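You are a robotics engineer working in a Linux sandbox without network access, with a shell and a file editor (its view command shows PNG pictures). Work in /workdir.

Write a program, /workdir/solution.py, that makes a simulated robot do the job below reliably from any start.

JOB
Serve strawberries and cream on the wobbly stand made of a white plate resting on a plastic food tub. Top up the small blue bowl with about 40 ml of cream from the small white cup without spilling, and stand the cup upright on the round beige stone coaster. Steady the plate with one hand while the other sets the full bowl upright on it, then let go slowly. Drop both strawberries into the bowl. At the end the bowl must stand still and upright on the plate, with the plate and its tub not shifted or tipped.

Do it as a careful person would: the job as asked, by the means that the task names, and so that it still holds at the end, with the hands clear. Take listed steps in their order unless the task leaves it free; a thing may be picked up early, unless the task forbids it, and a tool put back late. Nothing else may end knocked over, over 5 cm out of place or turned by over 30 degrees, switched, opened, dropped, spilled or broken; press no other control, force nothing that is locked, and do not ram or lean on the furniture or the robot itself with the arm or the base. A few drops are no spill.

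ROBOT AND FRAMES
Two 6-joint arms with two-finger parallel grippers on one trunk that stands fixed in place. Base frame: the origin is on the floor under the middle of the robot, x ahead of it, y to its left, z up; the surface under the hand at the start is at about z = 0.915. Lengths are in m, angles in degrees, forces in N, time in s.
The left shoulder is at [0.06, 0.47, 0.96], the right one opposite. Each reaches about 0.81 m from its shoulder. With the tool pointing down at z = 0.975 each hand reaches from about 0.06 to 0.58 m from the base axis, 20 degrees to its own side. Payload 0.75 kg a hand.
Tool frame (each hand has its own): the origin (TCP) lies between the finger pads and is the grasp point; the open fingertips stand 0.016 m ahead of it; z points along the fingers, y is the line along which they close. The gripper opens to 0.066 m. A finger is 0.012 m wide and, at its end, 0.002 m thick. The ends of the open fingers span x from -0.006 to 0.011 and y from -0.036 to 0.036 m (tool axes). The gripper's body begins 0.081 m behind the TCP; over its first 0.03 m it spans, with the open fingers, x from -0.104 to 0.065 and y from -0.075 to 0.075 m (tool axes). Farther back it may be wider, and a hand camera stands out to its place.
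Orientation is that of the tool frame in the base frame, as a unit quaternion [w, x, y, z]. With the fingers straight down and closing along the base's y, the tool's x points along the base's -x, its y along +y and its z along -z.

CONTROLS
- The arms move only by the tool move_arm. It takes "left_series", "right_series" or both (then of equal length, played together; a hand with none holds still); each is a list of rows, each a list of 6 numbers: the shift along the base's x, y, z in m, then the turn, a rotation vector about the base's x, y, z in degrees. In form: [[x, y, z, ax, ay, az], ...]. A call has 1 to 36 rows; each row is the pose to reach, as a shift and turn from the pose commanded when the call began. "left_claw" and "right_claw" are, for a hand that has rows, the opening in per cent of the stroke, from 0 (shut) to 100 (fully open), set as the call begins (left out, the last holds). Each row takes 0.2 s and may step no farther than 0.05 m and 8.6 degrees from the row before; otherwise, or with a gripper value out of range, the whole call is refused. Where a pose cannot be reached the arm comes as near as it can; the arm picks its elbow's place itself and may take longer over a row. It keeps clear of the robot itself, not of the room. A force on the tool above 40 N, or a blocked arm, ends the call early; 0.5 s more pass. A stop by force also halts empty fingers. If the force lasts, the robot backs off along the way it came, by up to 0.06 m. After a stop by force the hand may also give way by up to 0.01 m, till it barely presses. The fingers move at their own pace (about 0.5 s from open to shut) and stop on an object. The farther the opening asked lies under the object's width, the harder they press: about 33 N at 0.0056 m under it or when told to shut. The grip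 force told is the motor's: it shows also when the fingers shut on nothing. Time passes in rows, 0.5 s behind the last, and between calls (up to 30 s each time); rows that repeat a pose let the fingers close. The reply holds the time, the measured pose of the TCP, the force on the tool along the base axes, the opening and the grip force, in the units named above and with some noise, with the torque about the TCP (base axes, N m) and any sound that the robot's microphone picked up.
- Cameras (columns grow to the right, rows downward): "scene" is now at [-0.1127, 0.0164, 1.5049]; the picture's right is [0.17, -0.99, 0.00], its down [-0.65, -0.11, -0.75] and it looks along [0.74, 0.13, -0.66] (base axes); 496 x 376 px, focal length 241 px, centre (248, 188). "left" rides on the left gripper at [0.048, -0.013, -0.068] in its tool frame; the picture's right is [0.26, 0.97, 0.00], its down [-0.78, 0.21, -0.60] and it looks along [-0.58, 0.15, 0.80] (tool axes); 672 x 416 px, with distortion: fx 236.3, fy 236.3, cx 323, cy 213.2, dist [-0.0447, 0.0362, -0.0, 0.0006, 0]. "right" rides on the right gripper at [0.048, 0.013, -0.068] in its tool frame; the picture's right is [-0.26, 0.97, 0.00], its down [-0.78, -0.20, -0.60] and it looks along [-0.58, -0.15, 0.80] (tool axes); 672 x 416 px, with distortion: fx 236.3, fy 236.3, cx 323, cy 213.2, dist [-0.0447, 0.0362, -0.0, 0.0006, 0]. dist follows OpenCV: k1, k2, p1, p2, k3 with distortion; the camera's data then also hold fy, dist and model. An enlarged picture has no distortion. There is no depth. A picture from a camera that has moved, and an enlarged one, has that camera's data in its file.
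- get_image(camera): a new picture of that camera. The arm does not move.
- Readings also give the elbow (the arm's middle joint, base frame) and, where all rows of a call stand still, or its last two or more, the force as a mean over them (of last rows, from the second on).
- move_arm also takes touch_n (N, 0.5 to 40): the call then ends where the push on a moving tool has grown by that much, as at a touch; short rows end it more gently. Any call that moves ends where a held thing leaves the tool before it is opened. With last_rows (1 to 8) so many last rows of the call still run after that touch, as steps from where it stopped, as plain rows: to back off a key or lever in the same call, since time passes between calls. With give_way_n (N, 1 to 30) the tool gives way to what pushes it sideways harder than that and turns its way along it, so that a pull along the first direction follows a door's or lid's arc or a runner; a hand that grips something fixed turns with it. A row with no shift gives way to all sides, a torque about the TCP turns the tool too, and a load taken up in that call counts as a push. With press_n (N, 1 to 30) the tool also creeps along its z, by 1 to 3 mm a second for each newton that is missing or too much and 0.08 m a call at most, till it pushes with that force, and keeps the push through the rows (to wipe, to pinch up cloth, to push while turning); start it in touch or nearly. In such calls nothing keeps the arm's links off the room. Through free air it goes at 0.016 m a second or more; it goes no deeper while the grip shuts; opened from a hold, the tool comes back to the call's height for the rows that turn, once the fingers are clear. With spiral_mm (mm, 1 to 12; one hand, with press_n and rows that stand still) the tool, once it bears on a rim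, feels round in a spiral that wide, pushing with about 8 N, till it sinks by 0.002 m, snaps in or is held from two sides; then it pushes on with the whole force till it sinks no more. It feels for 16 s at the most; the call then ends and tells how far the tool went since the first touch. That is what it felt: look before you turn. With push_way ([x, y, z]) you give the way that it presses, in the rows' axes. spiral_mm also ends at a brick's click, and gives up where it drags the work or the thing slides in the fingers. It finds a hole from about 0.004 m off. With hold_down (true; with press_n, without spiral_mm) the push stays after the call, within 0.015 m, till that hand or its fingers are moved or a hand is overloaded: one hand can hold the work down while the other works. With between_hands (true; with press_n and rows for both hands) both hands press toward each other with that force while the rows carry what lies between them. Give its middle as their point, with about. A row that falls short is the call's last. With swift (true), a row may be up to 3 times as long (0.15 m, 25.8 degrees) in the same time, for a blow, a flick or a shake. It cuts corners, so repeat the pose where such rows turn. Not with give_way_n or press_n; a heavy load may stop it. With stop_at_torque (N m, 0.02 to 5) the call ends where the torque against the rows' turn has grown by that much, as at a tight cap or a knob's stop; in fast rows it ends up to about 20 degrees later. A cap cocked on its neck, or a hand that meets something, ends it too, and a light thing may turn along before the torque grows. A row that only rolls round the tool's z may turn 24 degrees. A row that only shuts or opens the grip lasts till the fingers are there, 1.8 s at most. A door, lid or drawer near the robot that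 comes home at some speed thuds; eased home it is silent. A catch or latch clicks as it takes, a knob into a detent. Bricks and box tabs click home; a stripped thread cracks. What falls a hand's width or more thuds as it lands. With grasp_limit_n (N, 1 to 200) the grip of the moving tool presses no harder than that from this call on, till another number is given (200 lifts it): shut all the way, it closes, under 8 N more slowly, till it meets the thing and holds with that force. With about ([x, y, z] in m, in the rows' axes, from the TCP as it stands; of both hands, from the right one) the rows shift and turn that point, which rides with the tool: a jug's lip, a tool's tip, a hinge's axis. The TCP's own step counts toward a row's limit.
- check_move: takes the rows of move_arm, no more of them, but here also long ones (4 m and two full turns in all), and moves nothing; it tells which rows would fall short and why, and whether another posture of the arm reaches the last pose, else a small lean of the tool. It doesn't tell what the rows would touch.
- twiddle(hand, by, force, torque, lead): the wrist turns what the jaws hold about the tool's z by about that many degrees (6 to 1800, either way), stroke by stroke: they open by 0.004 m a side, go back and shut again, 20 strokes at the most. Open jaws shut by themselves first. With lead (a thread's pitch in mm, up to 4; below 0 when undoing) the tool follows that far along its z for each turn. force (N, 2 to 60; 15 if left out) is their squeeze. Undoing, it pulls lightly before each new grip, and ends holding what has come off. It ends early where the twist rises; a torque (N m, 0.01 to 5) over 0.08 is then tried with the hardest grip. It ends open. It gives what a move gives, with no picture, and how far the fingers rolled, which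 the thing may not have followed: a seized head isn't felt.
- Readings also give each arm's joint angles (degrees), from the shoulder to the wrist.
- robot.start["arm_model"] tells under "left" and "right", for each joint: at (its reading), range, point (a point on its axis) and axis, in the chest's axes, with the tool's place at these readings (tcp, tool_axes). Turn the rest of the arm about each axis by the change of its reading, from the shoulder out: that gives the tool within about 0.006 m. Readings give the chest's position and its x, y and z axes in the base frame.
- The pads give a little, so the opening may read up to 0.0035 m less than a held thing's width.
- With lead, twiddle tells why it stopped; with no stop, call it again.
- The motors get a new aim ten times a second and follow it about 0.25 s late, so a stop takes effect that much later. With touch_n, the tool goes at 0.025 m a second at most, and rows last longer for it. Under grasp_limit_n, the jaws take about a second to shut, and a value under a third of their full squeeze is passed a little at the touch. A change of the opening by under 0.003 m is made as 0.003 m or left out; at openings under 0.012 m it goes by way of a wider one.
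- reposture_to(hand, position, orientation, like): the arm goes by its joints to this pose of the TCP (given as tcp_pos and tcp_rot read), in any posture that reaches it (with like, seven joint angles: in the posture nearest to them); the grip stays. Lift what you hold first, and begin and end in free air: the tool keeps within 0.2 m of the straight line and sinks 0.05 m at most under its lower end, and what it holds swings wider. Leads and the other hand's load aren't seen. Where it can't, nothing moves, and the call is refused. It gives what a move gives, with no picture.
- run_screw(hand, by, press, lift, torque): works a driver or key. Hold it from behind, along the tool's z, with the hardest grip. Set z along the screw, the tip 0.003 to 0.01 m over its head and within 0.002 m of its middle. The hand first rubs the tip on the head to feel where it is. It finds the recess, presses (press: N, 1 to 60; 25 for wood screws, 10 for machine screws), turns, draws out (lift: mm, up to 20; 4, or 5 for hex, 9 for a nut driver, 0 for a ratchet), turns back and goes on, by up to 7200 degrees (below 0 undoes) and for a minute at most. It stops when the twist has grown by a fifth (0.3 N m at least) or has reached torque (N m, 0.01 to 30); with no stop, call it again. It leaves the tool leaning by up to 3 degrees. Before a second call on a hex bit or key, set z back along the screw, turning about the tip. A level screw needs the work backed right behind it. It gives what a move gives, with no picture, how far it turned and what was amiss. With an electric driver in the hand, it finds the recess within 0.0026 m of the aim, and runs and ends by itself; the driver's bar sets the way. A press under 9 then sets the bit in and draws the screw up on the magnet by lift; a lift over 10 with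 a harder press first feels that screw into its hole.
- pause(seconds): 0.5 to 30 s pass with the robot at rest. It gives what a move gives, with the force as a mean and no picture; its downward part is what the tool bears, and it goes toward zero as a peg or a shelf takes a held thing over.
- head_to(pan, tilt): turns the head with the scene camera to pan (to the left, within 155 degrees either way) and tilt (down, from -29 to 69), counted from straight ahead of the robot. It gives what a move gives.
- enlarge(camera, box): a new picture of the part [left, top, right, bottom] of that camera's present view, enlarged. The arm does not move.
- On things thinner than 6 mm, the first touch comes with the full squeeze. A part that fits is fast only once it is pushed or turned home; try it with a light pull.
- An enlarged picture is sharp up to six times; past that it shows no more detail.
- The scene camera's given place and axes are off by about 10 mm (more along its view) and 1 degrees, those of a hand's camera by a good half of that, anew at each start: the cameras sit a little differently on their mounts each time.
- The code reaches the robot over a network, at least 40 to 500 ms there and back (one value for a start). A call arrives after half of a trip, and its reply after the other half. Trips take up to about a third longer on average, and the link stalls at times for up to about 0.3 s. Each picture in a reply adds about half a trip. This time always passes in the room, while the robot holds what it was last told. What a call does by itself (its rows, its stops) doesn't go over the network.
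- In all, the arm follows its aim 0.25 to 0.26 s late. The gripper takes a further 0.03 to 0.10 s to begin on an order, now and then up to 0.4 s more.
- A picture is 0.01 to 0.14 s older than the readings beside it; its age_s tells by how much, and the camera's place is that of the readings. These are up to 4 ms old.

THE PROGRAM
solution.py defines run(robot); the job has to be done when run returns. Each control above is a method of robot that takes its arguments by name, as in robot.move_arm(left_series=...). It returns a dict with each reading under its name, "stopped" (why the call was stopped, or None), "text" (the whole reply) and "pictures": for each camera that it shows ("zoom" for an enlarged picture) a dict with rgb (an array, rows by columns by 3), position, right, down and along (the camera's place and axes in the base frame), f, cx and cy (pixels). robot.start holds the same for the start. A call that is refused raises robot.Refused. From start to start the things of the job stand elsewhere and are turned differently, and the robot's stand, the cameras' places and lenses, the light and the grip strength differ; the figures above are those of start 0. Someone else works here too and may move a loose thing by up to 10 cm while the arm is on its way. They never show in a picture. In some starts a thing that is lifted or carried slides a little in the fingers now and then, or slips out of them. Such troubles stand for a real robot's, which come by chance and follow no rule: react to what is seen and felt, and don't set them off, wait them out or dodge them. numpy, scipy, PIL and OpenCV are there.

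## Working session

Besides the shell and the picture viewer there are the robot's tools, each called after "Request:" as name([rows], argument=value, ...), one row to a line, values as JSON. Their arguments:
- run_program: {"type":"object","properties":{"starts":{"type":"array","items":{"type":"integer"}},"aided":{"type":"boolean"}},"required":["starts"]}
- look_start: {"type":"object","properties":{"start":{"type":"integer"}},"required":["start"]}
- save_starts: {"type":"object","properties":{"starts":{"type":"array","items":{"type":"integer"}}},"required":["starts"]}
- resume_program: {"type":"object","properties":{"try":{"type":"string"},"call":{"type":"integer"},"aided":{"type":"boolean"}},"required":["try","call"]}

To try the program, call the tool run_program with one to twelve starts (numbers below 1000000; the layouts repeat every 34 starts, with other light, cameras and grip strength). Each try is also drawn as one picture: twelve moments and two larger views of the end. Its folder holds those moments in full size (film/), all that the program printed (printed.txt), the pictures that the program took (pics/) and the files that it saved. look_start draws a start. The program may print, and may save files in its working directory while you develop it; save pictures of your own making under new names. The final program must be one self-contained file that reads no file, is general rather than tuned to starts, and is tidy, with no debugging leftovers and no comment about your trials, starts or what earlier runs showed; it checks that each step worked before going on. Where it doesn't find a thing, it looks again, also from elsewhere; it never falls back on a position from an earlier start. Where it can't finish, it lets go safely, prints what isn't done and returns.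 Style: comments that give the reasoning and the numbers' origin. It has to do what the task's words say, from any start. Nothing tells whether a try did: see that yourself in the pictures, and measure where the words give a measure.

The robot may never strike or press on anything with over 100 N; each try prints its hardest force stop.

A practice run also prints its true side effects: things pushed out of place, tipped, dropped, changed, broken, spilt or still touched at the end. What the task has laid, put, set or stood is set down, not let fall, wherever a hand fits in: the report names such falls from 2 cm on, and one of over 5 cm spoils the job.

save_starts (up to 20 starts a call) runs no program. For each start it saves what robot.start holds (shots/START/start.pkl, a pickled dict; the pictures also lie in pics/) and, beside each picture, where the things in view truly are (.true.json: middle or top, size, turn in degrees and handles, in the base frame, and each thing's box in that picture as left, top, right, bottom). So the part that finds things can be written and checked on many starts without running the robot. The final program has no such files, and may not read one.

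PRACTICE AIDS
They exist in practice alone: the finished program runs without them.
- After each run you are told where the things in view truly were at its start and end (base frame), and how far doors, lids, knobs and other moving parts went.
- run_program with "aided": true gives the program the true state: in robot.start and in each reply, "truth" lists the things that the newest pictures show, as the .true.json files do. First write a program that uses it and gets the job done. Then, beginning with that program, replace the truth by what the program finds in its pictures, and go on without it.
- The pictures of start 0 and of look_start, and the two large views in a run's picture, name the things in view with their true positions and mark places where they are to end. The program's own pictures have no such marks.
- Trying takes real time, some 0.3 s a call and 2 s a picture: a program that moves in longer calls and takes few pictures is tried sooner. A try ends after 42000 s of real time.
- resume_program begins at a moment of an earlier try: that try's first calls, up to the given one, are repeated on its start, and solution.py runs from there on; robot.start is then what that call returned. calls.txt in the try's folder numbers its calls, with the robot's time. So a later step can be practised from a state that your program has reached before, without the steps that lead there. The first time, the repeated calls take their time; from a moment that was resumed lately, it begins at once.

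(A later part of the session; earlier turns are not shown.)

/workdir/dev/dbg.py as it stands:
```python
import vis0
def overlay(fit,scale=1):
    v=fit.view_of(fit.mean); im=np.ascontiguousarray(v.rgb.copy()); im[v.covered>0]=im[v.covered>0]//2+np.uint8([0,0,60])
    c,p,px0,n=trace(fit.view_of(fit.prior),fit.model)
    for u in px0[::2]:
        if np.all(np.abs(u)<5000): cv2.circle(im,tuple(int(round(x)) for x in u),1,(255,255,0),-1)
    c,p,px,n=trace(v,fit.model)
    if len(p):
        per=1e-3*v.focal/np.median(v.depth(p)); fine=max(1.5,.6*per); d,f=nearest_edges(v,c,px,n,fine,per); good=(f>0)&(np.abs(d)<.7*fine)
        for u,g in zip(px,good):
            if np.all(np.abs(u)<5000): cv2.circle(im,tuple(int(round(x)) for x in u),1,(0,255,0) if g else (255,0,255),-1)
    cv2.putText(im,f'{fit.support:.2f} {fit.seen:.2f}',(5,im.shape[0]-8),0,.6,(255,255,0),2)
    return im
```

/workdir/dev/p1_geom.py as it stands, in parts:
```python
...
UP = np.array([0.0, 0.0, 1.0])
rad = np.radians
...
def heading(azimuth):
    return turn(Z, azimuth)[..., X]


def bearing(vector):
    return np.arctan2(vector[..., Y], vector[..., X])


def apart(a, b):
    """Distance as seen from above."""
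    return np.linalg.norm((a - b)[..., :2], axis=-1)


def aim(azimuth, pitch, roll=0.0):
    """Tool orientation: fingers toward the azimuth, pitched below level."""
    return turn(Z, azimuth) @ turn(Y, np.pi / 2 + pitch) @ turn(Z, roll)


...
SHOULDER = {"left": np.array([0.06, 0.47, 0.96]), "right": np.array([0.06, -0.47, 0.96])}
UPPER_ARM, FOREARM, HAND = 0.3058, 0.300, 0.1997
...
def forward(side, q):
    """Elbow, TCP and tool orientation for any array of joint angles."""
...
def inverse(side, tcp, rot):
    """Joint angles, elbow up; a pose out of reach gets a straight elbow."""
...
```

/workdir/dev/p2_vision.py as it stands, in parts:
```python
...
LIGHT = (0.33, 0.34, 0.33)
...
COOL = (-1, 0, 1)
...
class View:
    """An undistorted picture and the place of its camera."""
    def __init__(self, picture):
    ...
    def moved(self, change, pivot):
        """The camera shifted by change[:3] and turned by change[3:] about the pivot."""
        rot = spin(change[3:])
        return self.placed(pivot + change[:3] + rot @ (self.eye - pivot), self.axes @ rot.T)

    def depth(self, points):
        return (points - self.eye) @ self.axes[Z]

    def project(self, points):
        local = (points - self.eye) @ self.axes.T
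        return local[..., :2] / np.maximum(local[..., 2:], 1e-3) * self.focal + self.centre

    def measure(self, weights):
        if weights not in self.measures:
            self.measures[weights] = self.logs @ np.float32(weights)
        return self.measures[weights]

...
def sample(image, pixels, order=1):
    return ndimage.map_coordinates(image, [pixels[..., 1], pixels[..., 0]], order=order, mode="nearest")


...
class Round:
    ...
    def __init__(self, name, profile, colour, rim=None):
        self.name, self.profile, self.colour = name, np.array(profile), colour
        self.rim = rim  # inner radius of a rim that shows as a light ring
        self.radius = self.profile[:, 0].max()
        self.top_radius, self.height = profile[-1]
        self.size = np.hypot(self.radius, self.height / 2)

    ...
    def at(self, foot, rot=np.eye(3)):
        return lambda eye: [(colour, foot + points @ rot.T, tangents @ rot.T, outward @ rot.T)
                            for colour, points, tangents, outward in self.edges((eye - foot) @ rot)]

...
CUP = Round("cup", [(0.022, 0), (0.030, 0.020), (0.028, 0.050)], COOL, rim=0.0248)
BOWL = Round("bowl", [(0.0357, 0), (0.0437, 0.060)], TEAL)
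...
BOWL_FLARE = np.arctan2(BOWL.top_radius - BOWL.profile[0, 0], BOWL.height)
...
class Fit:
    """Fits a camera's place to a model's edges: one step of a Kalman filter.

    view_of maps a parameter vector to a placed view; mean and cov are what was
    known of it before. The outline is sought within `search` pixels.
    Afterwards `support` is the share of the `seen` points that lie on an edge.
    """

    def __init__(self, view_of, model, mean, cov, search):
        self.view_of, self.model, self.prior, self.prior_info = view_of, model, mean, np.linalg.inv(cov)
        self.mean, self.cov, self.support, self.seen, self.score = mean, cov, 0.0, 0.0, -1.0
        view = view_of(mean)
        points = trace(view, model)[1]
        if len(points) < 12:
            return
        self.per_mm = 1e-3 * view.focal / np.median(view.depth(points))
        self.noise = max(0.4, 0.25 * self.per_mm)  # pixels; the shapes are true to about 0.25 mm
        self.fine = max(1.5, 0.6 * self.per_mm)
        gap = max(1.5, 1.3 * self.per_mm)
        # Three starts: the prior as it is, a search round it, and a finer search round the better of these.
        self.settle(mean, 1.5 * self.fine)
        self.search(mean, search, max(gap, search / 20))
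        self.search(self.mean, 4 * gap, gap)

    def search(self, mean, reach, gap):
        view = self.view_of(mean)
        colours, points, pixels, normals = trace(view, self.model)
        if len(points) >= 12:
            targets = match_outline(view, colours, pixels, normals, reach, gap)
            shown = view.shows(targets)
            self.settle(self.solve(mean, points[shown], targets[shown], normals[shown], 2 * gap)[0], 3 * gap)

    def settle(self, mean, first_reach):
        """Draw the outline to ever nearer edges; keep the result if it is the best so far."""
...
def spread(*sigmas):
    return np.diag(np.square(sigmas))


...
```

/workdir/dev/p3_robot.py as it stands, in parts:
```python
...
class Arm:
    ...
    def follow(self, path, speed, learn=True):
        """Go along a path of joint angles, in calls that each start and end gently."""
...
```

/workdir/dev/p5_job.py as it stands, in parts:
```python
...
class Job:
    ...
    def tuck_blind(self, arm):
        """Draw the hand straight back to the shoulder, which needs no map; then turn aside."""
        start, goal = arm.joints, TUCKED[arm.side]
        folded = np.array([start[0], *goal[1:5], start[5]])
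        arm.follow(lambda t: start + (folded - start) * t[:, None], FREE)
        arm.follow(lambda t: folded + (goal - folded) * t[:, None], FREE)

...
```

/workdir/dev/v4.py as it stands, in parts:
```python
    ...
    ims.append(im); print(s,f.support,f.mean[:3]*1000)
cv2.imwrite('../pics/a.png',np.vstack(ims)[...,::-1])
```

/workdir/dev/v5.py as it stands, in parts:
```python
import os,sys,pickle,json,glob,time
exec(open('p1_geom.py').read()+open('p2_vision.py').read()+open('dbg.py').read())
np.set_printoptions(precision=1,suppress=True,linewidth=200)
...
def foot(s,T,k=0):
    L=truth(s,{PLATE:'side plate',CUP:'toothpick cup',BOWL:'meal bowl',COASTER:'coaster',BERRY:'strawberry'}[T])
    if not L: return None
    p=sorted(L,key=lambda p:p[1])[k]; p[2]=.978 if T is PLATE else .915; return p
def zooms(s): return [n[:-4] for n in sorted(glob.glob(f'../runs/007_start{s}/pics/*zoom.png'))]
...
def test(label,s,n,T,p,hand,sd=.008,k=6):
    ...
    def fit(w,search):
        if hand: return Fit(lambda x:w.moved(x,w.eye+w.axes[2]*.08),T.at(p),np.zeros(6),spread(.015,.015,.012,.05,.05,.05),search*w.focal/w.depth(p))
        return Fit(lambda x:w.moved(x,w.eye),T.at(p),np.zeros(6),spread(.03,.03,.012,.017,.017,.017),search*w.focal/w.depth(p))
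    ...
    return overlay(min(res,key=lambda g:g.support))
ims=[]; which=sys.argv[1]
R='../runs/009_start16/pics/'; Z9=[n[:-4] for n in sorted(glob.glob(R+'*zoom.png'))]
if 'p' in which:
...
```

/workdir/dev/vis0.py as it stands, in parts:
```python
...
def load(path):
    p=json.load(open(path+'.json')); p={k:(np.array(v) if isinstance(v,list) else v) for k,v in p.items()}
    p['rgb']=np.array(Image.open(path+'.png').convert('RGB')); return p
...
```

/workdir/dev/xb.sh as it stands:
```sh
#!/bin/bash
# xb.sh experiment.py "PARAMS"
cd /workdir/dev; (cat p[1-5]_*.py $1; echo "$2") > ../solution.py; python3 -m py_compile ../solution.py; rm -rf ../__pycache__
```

View /workdir/pics/a.png

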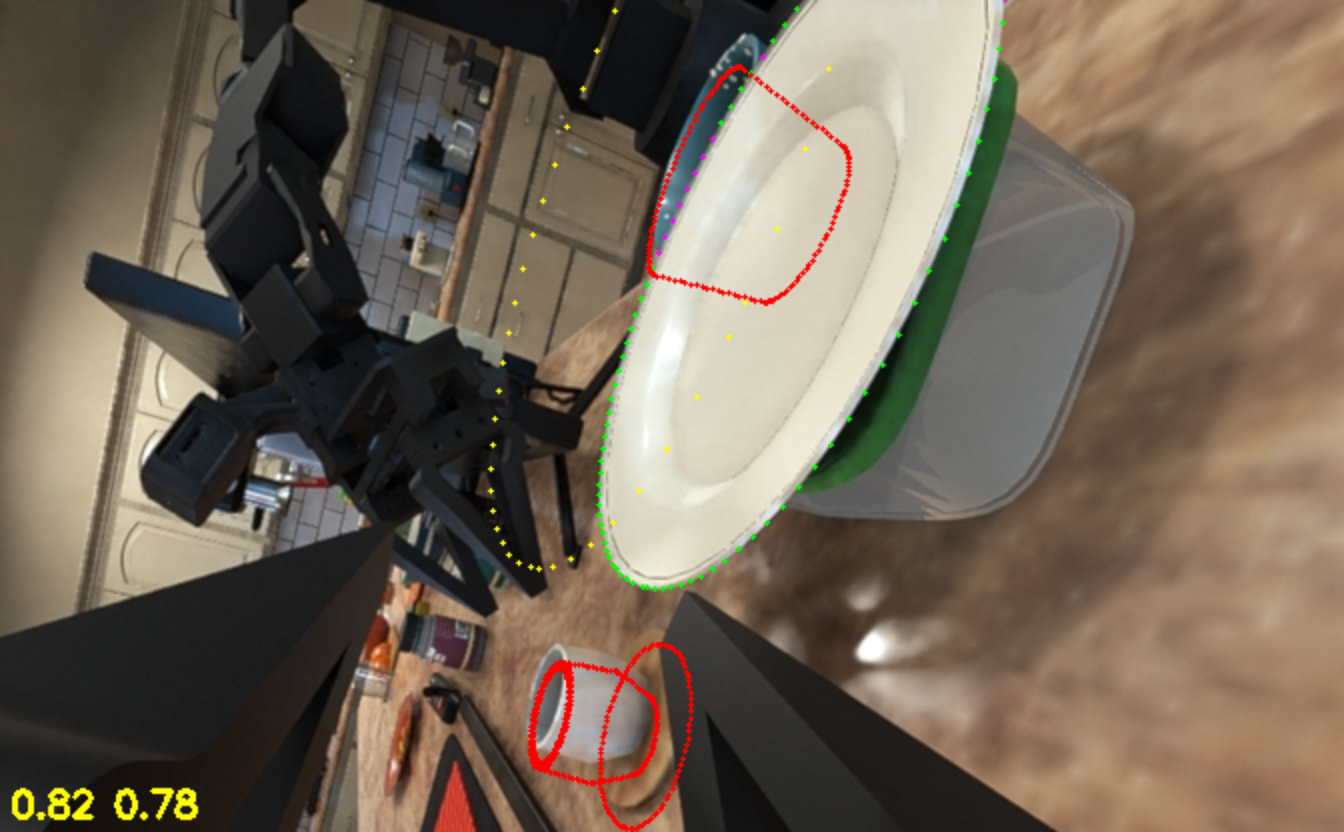

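```bash
cd /workdir/dev
python3 - <<'E'
s=open('p2_vision.py').read()
old=s[s.index('        # Three starts'):s.index('    def search(')]
new='''        self.settle(mean, 1.5 * self.fine)
        # A search only shifts and scales the outline; places drawn from the prior give it other shapes.
        draws = np.random.default_rng(0).multivariate_normal(mean, cov, tries - 1)
        for start in [mean, *draws]:
            self.search(start, search, max(gap, search / 20))
            self.search(self.mean, 4 * gap, gap)
            if self.support > 0.85:
                break

'''
s=s.replace(old,new).replace("def __init__(self, view_of, model, mean, cov, search):","def __init__(self, view_of, model, mean, cov, search, tries=1):")
s=s.replace("known of it before. The outline is sought within `search` pixels.","known of it before. The outline is sought within `search` pixels, `tries` times.")
open('p2_vision.py','w').write(s)
s=open('v5.py').read().replace("spread(.015,.015,.012,.05,.05,.05),search*w.focal/w.depth(p))","spread(.015,.015,.012,.05,.05,.05),search*w.focal/w.depth(p),8)")
open('v5.py','w').write(s)
E
python3 v5.py p | tail -2; python3 v5.py h;  python3 v5.py a; python3 v5.py b
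```

```text
plateH   16 first 0.90/0.69 again [91 93 91 90 90 93] dist [17.5 17.5 17.5 17.5 17.4 17.5] 0.26s
plateH   16 first 0.87/0.79 again [87 87 87 87 87 87] dist [27.8 27.8 27.8 27.8 27.9 27.8] 0.82s
cupH     16 first 0.96/1.00 again [94 94 94 94 94 94] dist [16.9 16.9 16.9 16.9 16.9 16.9] 0.30s
cupH     16 first 0.96/1.00 again [93 94 95 93 94 94] dist [16.9 16.9 16.9 16.9 16.9 16.9] 0.34s
cupH     16 first 0.94/1.00 again [88 87 86 87 88 88] dist [16.6 16.6 16.6 16.6 16.6 16.6] 0.36s
cupH      0 first 0.86/1.00 again [85 86 86 85 86 85] dist [1.3 1.3 1.3 1.3 1.3 1.3] 0.33s
cupH      0 first 0.92/1.00 again [91 91 91 91 91 91] dist [0.1 0.1 0.1 0.1 0.1 0.1] 0.36s
bowlH     0 first 0.76/1.00 again [76 76 76 76 76 76] dist [1.6 1.5 1.5 1.5 1.6 1.6] 1.54s
cup       0 first 0.97/1.00 again [97 97 97] dist [4.2 3.8 4. ] 0.26s
bowl      0 first 0.91/1.00 again [91 91 91] dist [10.7 10.5 10.8] 0.17s
coaster   0 first 1.00/1.00 again [100 100 100] dist [10.7 10.6 10.5] 0.24s
cup       5 first 0.86/1.00 again [84 83 82] dist [11.6 11.7 11.2] 0.23s
bowl      5 first 0.85/1.00 again [85 85 85] dist [25.3 23.7 24. ] 0.18s
coaster   5 first 0.77/1.00 again [78 77 78] dist [25.4 24.4 26.5] 0.23s
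cup       6 first 0.93/1.00 again [93 94 93] dist [17.  17.7 17. ] 0.24s
bowl      6 first 0.96/1.00 again [94 94 94] dist [23.2 23.7 23.6] 0.17s
coaster   6 first 0.72/1.00 again [72 72 72] dist [18.7 19.9 19.9] 0.23s
cup      10 first 0.91/1.00 again [91 91 90] dist [8.2 7.8 7.5] 0.25s
bowl     10 first 0.98/1.00 again [98 98 98] dist [14.8 14.8 14.7] 0.17s
coaster  10 first 0.87/1.00 again [87 87 87] dist [13.4 14.3 13.5] 0.24s
cup      12 first 0.99/1.00 again [99 99 99] dist [2.7 2.9 2.8] 0.25s
bowl     12 first 0.96/1.00 again [96 96 96] dist [11.7 12.6 12.3] 0.17s
coaster  12 first 0.99/1.00 again [97 99 99] dist [11.5 10.4 10.4] 0.22s
cup      30 first 0.98/1.00 again [98 98 98] dist [-22.1 -22.1 -22.3] 0.26s
bowl     30 first 0.95/1.00 again [95 95 95] dist [-15.5 -15.3 -15.1] 0.17s
coaster  30 first 1.00/1.00 again [100 100 100] dist [-14.8 -14.2 -14.7] 0.22s
berryH    0 first 0.59/1.00 again [57 58 55] dist [ 9.5  9.8 10. ] 1.64s
berryH    5 first 0.53/1.00 again [53 56 51] dist [4.5 4.4 4.5] 1.67s
berryH    6 first 0.64/1.00 again [60 60 62] dist [21.5 21.5 21.4] 1.70s
berryH   10 first 0.59/1.00 again [58 59 61] dist [-4.6 -4.8 -4.7] 1.56s
berryH   12 first 0.62/1.00 again [66 62 61] dist [-9.8 -9.6 -9.8] 1.58s
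berryH   30 first 0.61/1.00 again [62 66 64] dist [4.9 4.9 8.8] 1.79s
```

View /workdir/pics/a.png

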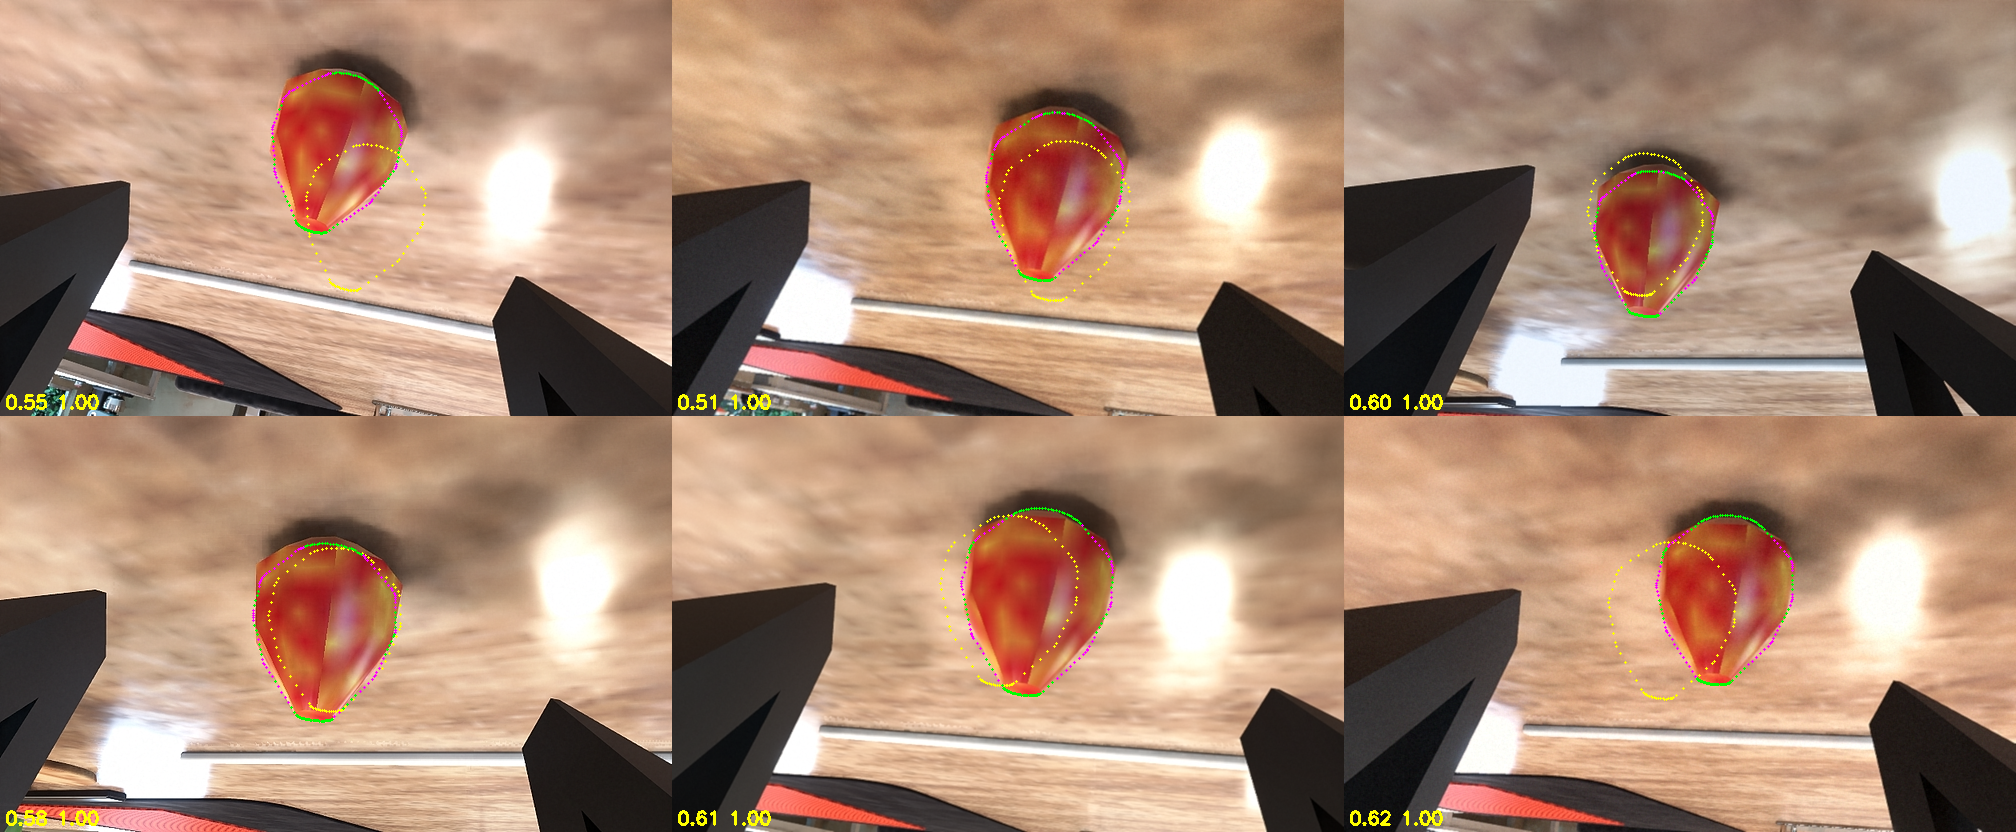

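```bash
cd /workdir/dev; cat > v7.py <<'E'
exec(open('v5.py').read().split("ims=[]; which")[0])
R='../runs/009_start16/pics/'
cases=[(s,zooms(s)[1],CUP,0) for s in (0,5,6,10,12,30)]+[(16,R+'015_zoom',CUP,0),(16,R+'070_zoom',CUP,1),(0,'../runs/006_start0/pics/007_zoom',CUP,1)]+[(s,zooms(s)[1],BOWL,0) for s in (0,5,6,10,12,30)]
ims=[]
for s,n,T,hand in cases:
    v=View(vis0.load(n)); p=foot(s,T)
    f=Fit(lambda x:v.moved(x,v.eye),T.at(p),np.zeros(6),spread(.03,.03,.012,*[.05 if hand else .017]*3),.05*v.focal/v.depth(p),4)
    w=f.view_of(f.mean); a=bearing(p-w.eye)+rad(np.linspace(-70,70,100)); h=np.arange(T.height+.004,.004,-.0003)[:150]
    r=np.full(len(h),.0248) if T is CUP else .0337+h*np.tan(BOWL_FLARE)
    px=w.project(p+heading(a)[None]*r[:,None,None]+UP*h[:,None,None])
    un=np.stack([sample(v.rgb[...,k].astype(float),px) for k in range(3)],-1).astype(np.uint8)
    def g(c,k): m=sample(v.measure(c),px); return np.repeat(np.clip((m-np.median(m))*k+128,0,255).astype(np.uint8)[...,None],3,2)
    im=np.hstack([un,g(LIGHT,300),g(COOL,-900)]); im[13::33,::6]=[255,0,0]; cv2.putText(im,f'{s} {f.support:.2f}',(2,12),0,.4,(0,0,255),1); ims.append(im)
ims=[np.vstack([i,np.zeros((155-len(i),300,3),np.uint8)]) for i in ims]
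cv2.imwrite('../pics/a.png',np.vstack([np.hstack(ims[k:k+5]) for k in (0,5,10)])[...,::-1])
E
python3 v7.py
```

```text
(no output)
```

View /workdir/pics/a.png

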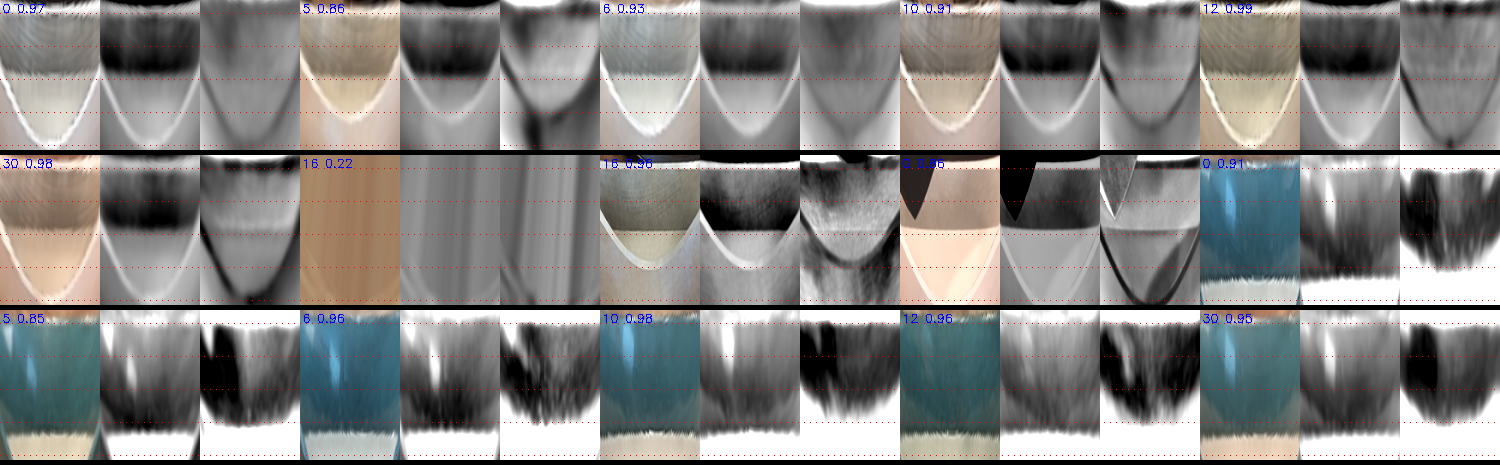

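```bash
cd /workdir/dev; cat > x_play.py <<'E'

import pickle
def run(robot):
    job = Job(robot); arm = job.left; LOG = []
    job.tuck_blind(arm)
    arm.lead[:] = 0
    def go(q, speed):
        a = arm.joints; start = inverse('left', *arm.sent)
        arm.follow(lambda t: start + (q - start) * t[:, None], speed, learn=False)
        LOG.append((a, inverse('left', *arm.sent), arm.joints))
    for r, z, pitch, az in ((.25, 1.08, 85, 0), (.35, 1.06, 80, 0), (.45, 1.06, 70, 0), (.55, 1.06, 60, 0), (.64, 1.07, 40, 0), (.55, 1.2, 50, 0), (.45, 1.1, 30, -60), (.35, 1.25, 45, 0)):
        q = inverse('left', SHOULDER['left'] * [1, 1, 0] + r * heading(rad(-20)) + UP * z, aim(rad(az - 20), rad(pitch)))
        go(q, .25)
        for d in ([1, 1, -1, 1, 1, 1], [-1, -1, 1, -1, -1, -1], [1, 1, -1, 1, 1, 1]):
            go(q + rad(2.5) * np.array(d), .06)
    pickle.dump(LOG, open('play.pkl', 'wb'))
E
./xb.sh x_play.py ""
```

```text
(no output)
```

Request:
run_program(starts=[0,5,16], aided=true)

```text
start 0: the program ran to its end; ended at 85 s after 36 calls; force stops 0; side effects: none; picture: runs/014_start0/film.png
truly, at the start (base frame, m): toothpick cup middle [0.597, -0.238, 0.94], turned 39.0 degrees; meal bowl middle [0.44, -0.226, 0.945], turned -167.0 degrees; sandstone coaster middle [0.57, -0.12, 0.918], turned 90.0 degrees; side plate middle [0.41, 0.01, 0.988], turned 90.0 degrees; hulled strawberry middle [0.37, 0.37, 0.933], turned 90.0 degrees; hulled strawberry middle [0.4, 0.25, 0.933], turned 90.0 degrees; television power button middle [0.41, -0.294, 1.005], slid to -0.0 (shut 0.0, open 0.002); food tub middle [0.41, 0.01, 0.945], turned 90.0 degrees; wrapped straw middle [0.57, 0.19, 0.918], turned 82.0 degrees
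truly, at the end (base frame, m): toothpick cup middle [0.597, -0.238, 0.94], turned 39.0 degrees; meal bowl middle [0.44, -0.226, 0.945], turned -167.0 degrees; sandstone coaster middle [0.57, -0.12, 0.918], turned 90.0 degrees; side plate middle [0.41, 0.01, 0.988], turned 90.0 degrees; hulled strawberry middle [0.37, 0.37, 0.933], turned 90.0 degrees; hulled strawberry middle [0.4, 0.25, 0.933], turned 90.0 degrees; television power button middle [0.41, -0.294, 1.005], slid to -0.0 (shut 0.0, open 0.002); food tub middle [0.41, 0.01, 0.945], turned 90.0 degrees; bread roll middle [0.448, 0.58, 0.962]; crossword book middle [0.45, 0.585, 0.921], turned 78.0 degrees; coupon book middle [0.455, 0.615, 0.937], turned 74.0 degrees; wrapped straw middle [0.57, 0.19, 0.918], turned 82.0 degrees
truly, parts that move: television power button slides from 0 (shut) to 2 (open) mm: -0 at the start, -0 to -0 on the way, -0 at the end; island pan drawer slides from 0 (shut) to 400 (open) mm: 0 at the start, 0 to 0 on the way, 0 at the end

start 5: the program ran to its end; ended at 88 s after 36 calls; force stops 0; side effects: none; picture: runs/014_start5/film.png
truly, at the start (base frame, m): toothpick cup middle [0.718, -0.394, 0.94], turned -7.0 degrees; meal bowl middle [0.547, -0.28, 0.945], turned 118.0 degrees; sandstone coaster middle [0.67, -0.22, 0.918], turned 90.0 degrees; side plate middle [0.51, -0.09, 0.988], turned 90.0 degrees; hulled strawberry middle [0.47, 0.27, 0.933], turned 90.0 degrees; hulled strawberry middle [0.5, 0.15, 0.933], turned 90.0 degrees; television plug middle [0.405, -0.774, 0.994], turned -180.0 degrees; television middle [0.51, -0.685, 1.093], turned 90.0 degrees; bread roll middle [0.548, 0.48, 0.962]; television cord middle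 [0.436, -0.642, 0.933]; coupon book middle [0.555, 0.515, 0.937], turned 74.0 degrees; crossword book middle [0.55, 0.485, 0.921], turned 78.0 degrees
truly, at the end (base frame, m): toothpick cup middle [0.718, -0.394, 0.94], turned -7.0 degrees; meal bowl middle [0.547, -0.28, 0.945], turned 118.0 degrees; sandstone coaster middle [0.67, -0.22, 0.918], turned 90.0 degrees; side plate middle [0.51, -0.09, 0.988], turned 90.0 degrees; hulled strawberry middle [0.47, 0.27, 0.933], turned 90.0 degrees; hulled strawberry middle [0.5, 0.15, 0.933], turned 90.0 degrees; television plug middle [0.405, -0.774, 0.994], turned -180.0 degrees; television middle [0.51, -0.685, 1.093], turned 90.0 degrees; television cord middle [0.436, -0.642, 0.933]; bread roll middle [0.548, 0.48, 0.962]; coupon book middle [0.555, 0.515, 0.937], turned 74.0 degrees; crossword book middle [0.55, 0.485, 0.921], turned 78.0 degrees
truly, parts that move: island pan drawer slides from 0 (shut) to 400 (open) mm: 0 at the start, 0 to 0 on the way, 0 at the end

start 16: the program ran to its end; ended at 85 s after 36 calls; force stops 0; side effects: none; picture: runs/014_start16/film.png
truly, at the start (base frame, m): toothpick cup middle [0.581, -0.221, 0.94], turned 24.0 degrees; meal bowl middle [0.302, -0.12, 0.945], turned 88.0 degrees; sandstone coaster middle [0.57, -0.12, 0.918], turned 90.0 degrees; side plate middle [0.41, 0.01, 0.988], turned 90.0 degrees; hulled strawberry middle [0.37, 0.37, 0.933], turned 90.0 degrees; hulled strawberry middle [0.4, 0.25, 0.933], turned 90.0 degrees; bread roll middle [0.448, 0.58, 0.962]; lid middle [0.41, 0.01, 0.973], turned 90.0 degrees; food tub middle [0.41, 0.01, 0.945], turned 90.0 degrees; crossword book middle [0.45, 0.585,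 0.921], turned 78.0 degrees; coupon book middle [0.455, 0.615, 0.937], turned 74.0 degrees
truly, at the end (base frame, m): toothpick cup middle [0.581, -0.221, 0.94], turned 24.0 degrees; meal bowl middle [0.302, -0.12, 0.945], turned 88.0 degrees; sandstone coaster middle [0.57, -0.12, 0.918], turned 90.0 degrees; side plate middle [0.41, 0.01, 0.988], turned 90.0 degrees; hulled strawberry middle [0.37, 0.37, 0.933], turned 90.0 degrees; hulled strawberry middle [0.4, 0.25, 0.933], turned 90.0 degrees; lid middle [0.41, 0.01, 0.973], turned 90.0 degrees; food tub middle [0.41, 0.01, 0.945], turned 90.0 degrees; bread roll middle [0.448, 0.58, 0.962]; crossword book middle [0.45, 0.585, 0.921], turned 78.0 degrees; coupon book middle [0.455, 0.615, 0.937], turned 74.0 degrees; wrapped straw middle [0.57, 0.19, 0.918], turned 82.0 degrees
truly, parts that move: island pan drawer slides from 0 (shut) to 400 (open) mm: 0 at the start, 0 to 0 on the way, 0 at the end
```

```bash
cd /workdir/dev; cat > t4.py <<'E'
import pickle
exec(open('p1_geom.py').read())
np.set_printoptions(precision=2,suppress=True,linewidth=200)
for s in (0,5,16):
    L=pickle.load(open(f'../runs/014_start{s}/play.pkl','rb')); print('start',s)
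    for k in range(0,len(L),4):
        q=L[k][2]; e,t,R=forward('left',q); w=t-HAND*R[:,2]
        A=np.array([np.degrees(c-m) for a,c,m in L[k:k+4]])
        print('arms e,w,t',np.array([apart(x,SHOULDER['left']) for x in (e,w,t)]),'| sh',A[:,1],'el',A[:,2],'wb',A[1:,4],'| w',A[2:,0],'fr',A[2:,3],'wr',A[2:,5])
E
python3 t4.py
```

```text
start 0
arms e,w,t [0.07 0.23 0.25] | sh [-0.05  0.16 -1.07  0.3 ] el [ 0.26 -0.94 -0.05 -0.87] wb [ 0.5  -0.23  0.33] | w [ 0.11 -0.04] fr [-0.23  0.35] wr [0.02 0.06]
arms e,w,t [0.02 0.32 0.35] | sh [-0.08 -0.07 -1.58  0.05] el [-0.77 -0.82  0.06 -0.96] wb [ 0.26 -0.33  0.48] | w [-0.16  0.19] fr [0.02 0.03] wr [-0.31  0.13]
arms e,w,t [0.08 0.38 0.45] | sh [-0.01 -0.14 -2.13 -0.08] el [-0.96 -0.79  0.21 -0.8 ] wb [ 0.19 -0.52  0.15] | w [0.01 0.02] fr [-0.34  0.37] wr [0.22 0.05]
arms e,w,t [0.15 0.45 0.55] | sh [-0.16 -0.29 -2.24 -0.38] el [-1.02 -0.64 -0.4  -0.62] wb [-0.07 -0.05 -0.09] | w [-0.1   0.15] fr [-0.17  0.21] wr [-0.21  0.09]
arms e,w,t [0.19 0.49 0.64] | sh [-0.26 -0.35 -2.86 -0.4 ] el [-0.86 -0.63  0.25 -0.65] wb [-0.25 -0.75  0.01] | w [-0.13  0.08] fr [-0.21  0.38] wr [ 0.07 -0.02]
arms e,w,t [0.16 0.44 0.56] | sh [-2.02 -0.15 -2.6  -0.16] el [-0.97 -0.99  0.28 -0.87] wb [ 0.27 -0.77  0.14] | w [-0.14  0.13] fr [-0.15  0.1 ] wr [-0.2   0.11]
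arms e,w,t [0.11 0.4  0.45] | sh [-2.04 -0.1  -2.2  -0.08] el [-0.06 -0.95  0.26 -0.88] wb [ 0.42 -0.33  0.4 ] | w [-0.08  0.11] fr [-0.68 -0.08] wr [-0.03  0.24]
arms e,w,t [0.05 0.22 0.36] | sh [-1.4   0.02 -1.55  0.03] el [-0.61 -0.76  0.42 -0.77] wb [ 0.03 -0.8   0.14] | w [-0.12 -0.07] fr [-0.15  0.35] wr [-0.14  0.02]
start 5
arms e,w,t [0.07 0.23 0.25] | sh [ 0.33  0.45 -1.25  0.26] el [-0.08 -1.2   0.02 -0.78] wb [ 0.38 -0.12  0.26] | w [0.15 0.06] fr [-0.24  0.12] wr [ 0.17 -0.09]
arms e,w,t [0.02 0.32 0.35] | sh [-0.16 -0.1  -1.65  0.06] el [-0.59 -0.75 -0.14 -0.82] wb [ 0.09 -0.05  0.14] | w [-0.05  0.04] fr [-0.01  0.2 ] wr [ 0.02 -0.16]
arms e,w,t [0.08 0.38 0.45] | sh [-0.06 -0.11 -2.19 -0.06] el [-0.91 -0.85  0.12 -0.77] wb [ 0.33 -0.5   0.21] | w [-0.02  0.06] fr [-0.37  0.24] wr [-0.06 -0.02]
arms e,w,t [0.15 0.45 0.55] | sh [-0.42 -0.24 -2.63 -0.07] el [-0.38 -0.66  0.23 -1.2 ] wb [-0.05 -0.54  0.29] | w [0.01 0.15] fr [-0.35  0.1 ] wr [ 0.1  -0.01]
arms e,w,t [0.19 0.49 0.64] | sh [-0.46 -0.38 -2.87 -0.45] el [-0.44 -0.78  0.02 -0.44] wb [ 0.1  -0.24 -0.21] | w [-0.14  0.26] fr [ 0.01 -0.21] wr [-0.21  0.29]
arms e,w,t [0.16 0.44 0.56] | sh [-2.27 -0.26 -2.38 -0.52] el [-1.04 -0.59  0.15 -0.23] wb [-0.01 -0.6  -0.25] | w [-0.07  0.14] fr [-0.09  0.19] wr [-0.27  0.25]
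arms e,w,t [0.11 0.4  0.45] | sh [-2.06 -0.08 -2.08  0.06] el [ 0.05 -0.79  0.18 -1.11] wb [ 0.12 -0.07  0.37] | w [0.01 0.17] fr [-0.85  0.03] wr [0.07 0.15]
arms e,w,t [0.05 0.22 0.36] | sh [-1.33  0.01 -1.66  0.06] el [-0.2  -0.73  0.64 -0.83] wb [-0.   -0.87  0.04] | w [-0.33 -0.25] fr [0.17 0.36] wr [-0.47 -0.4 ]
start 16
arms e,w,t [0.07 0.23 0.25] | sh [ 0.33  0.2  -1.17  0.28] el [-0.08 -0.73  0.1  -1.12] wb [ 0.02 -0.28  0.22] | w [-0.16  0.14] fr [-0.21  0.16] wr [-0.02  0.24]
arms e,w,t [0.01 0.31 0.35] | sh [ 0.15 -0.17 -1.57  0.04] el [-1.11 -0.65  0.07 -0.85] wb [-0.06 -0.27  0.18] | w [-0.2   0.08] fr [-0.12  0.19] wr [-0.22 -0.  ]
arms e,w,t [0.08 0.38 0.45] | sh [-0.01 -0.2  -1.98 -0.13] el [-1.19 -0.62  0.02 -0.82] wb [-0.06 -0.13 -0.04] | w [-0.13  0.17] fr [-0.35  0.14] wr [0.05 0.12]
arms e,w,t [0.15 0.45 0.55] | sh [-0.29 -0.47 -2.52 -0.07] el [-0.8  -0.44 -0.16 -1.21] wb [-0.39 -0.27  0.53] | w [-0.1   0.13] fr [-0.29  0.01] wr [-0.03  0.23]
arms e,w,t [0.19 0.49 0.64] | sh [-0.7  -0.59 -2.66 -0.32] el [-0.16 -0.32 -0.04 -0.85] wb [-0.42 -0.43 -0.06] | w [-0.08  0.09] fr [-0.42  0.19] wr [ 0.09 -0.14]
arms e,w,t [0.16 0.44 0.56] | sh [-2.63 -0.52 -2.87 -0.23] el [-0.68 -0.2   1.13 -0.8 ] wb [-0.44 -1.2   0.01] | w [-0.19  0.23] fr [-0.22 -0.02] wr [-0.02  0.45]
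arms e,w,t [0.11 0.4  0.45] | sh [-2.05  0.01 -2.06 -0.13] el [-0.03 -1.28  0.08 -0.83] wb [0.31 0.14 0.15] | w [-0.03  0.05] fr [-0.6 -0.2] wr [-0.31  0.34]
arms e,w,t [0.05 0.22 0.36] | sh [-1.52  0.2  -1.31  0.04] el [-0.69 -1.24 -0.04 -0.77] wb [ 0.4  -0.32  0.01] | w [-0.1   0.14] fr [-0.4   0.15] wr [0.08 0.09]
```

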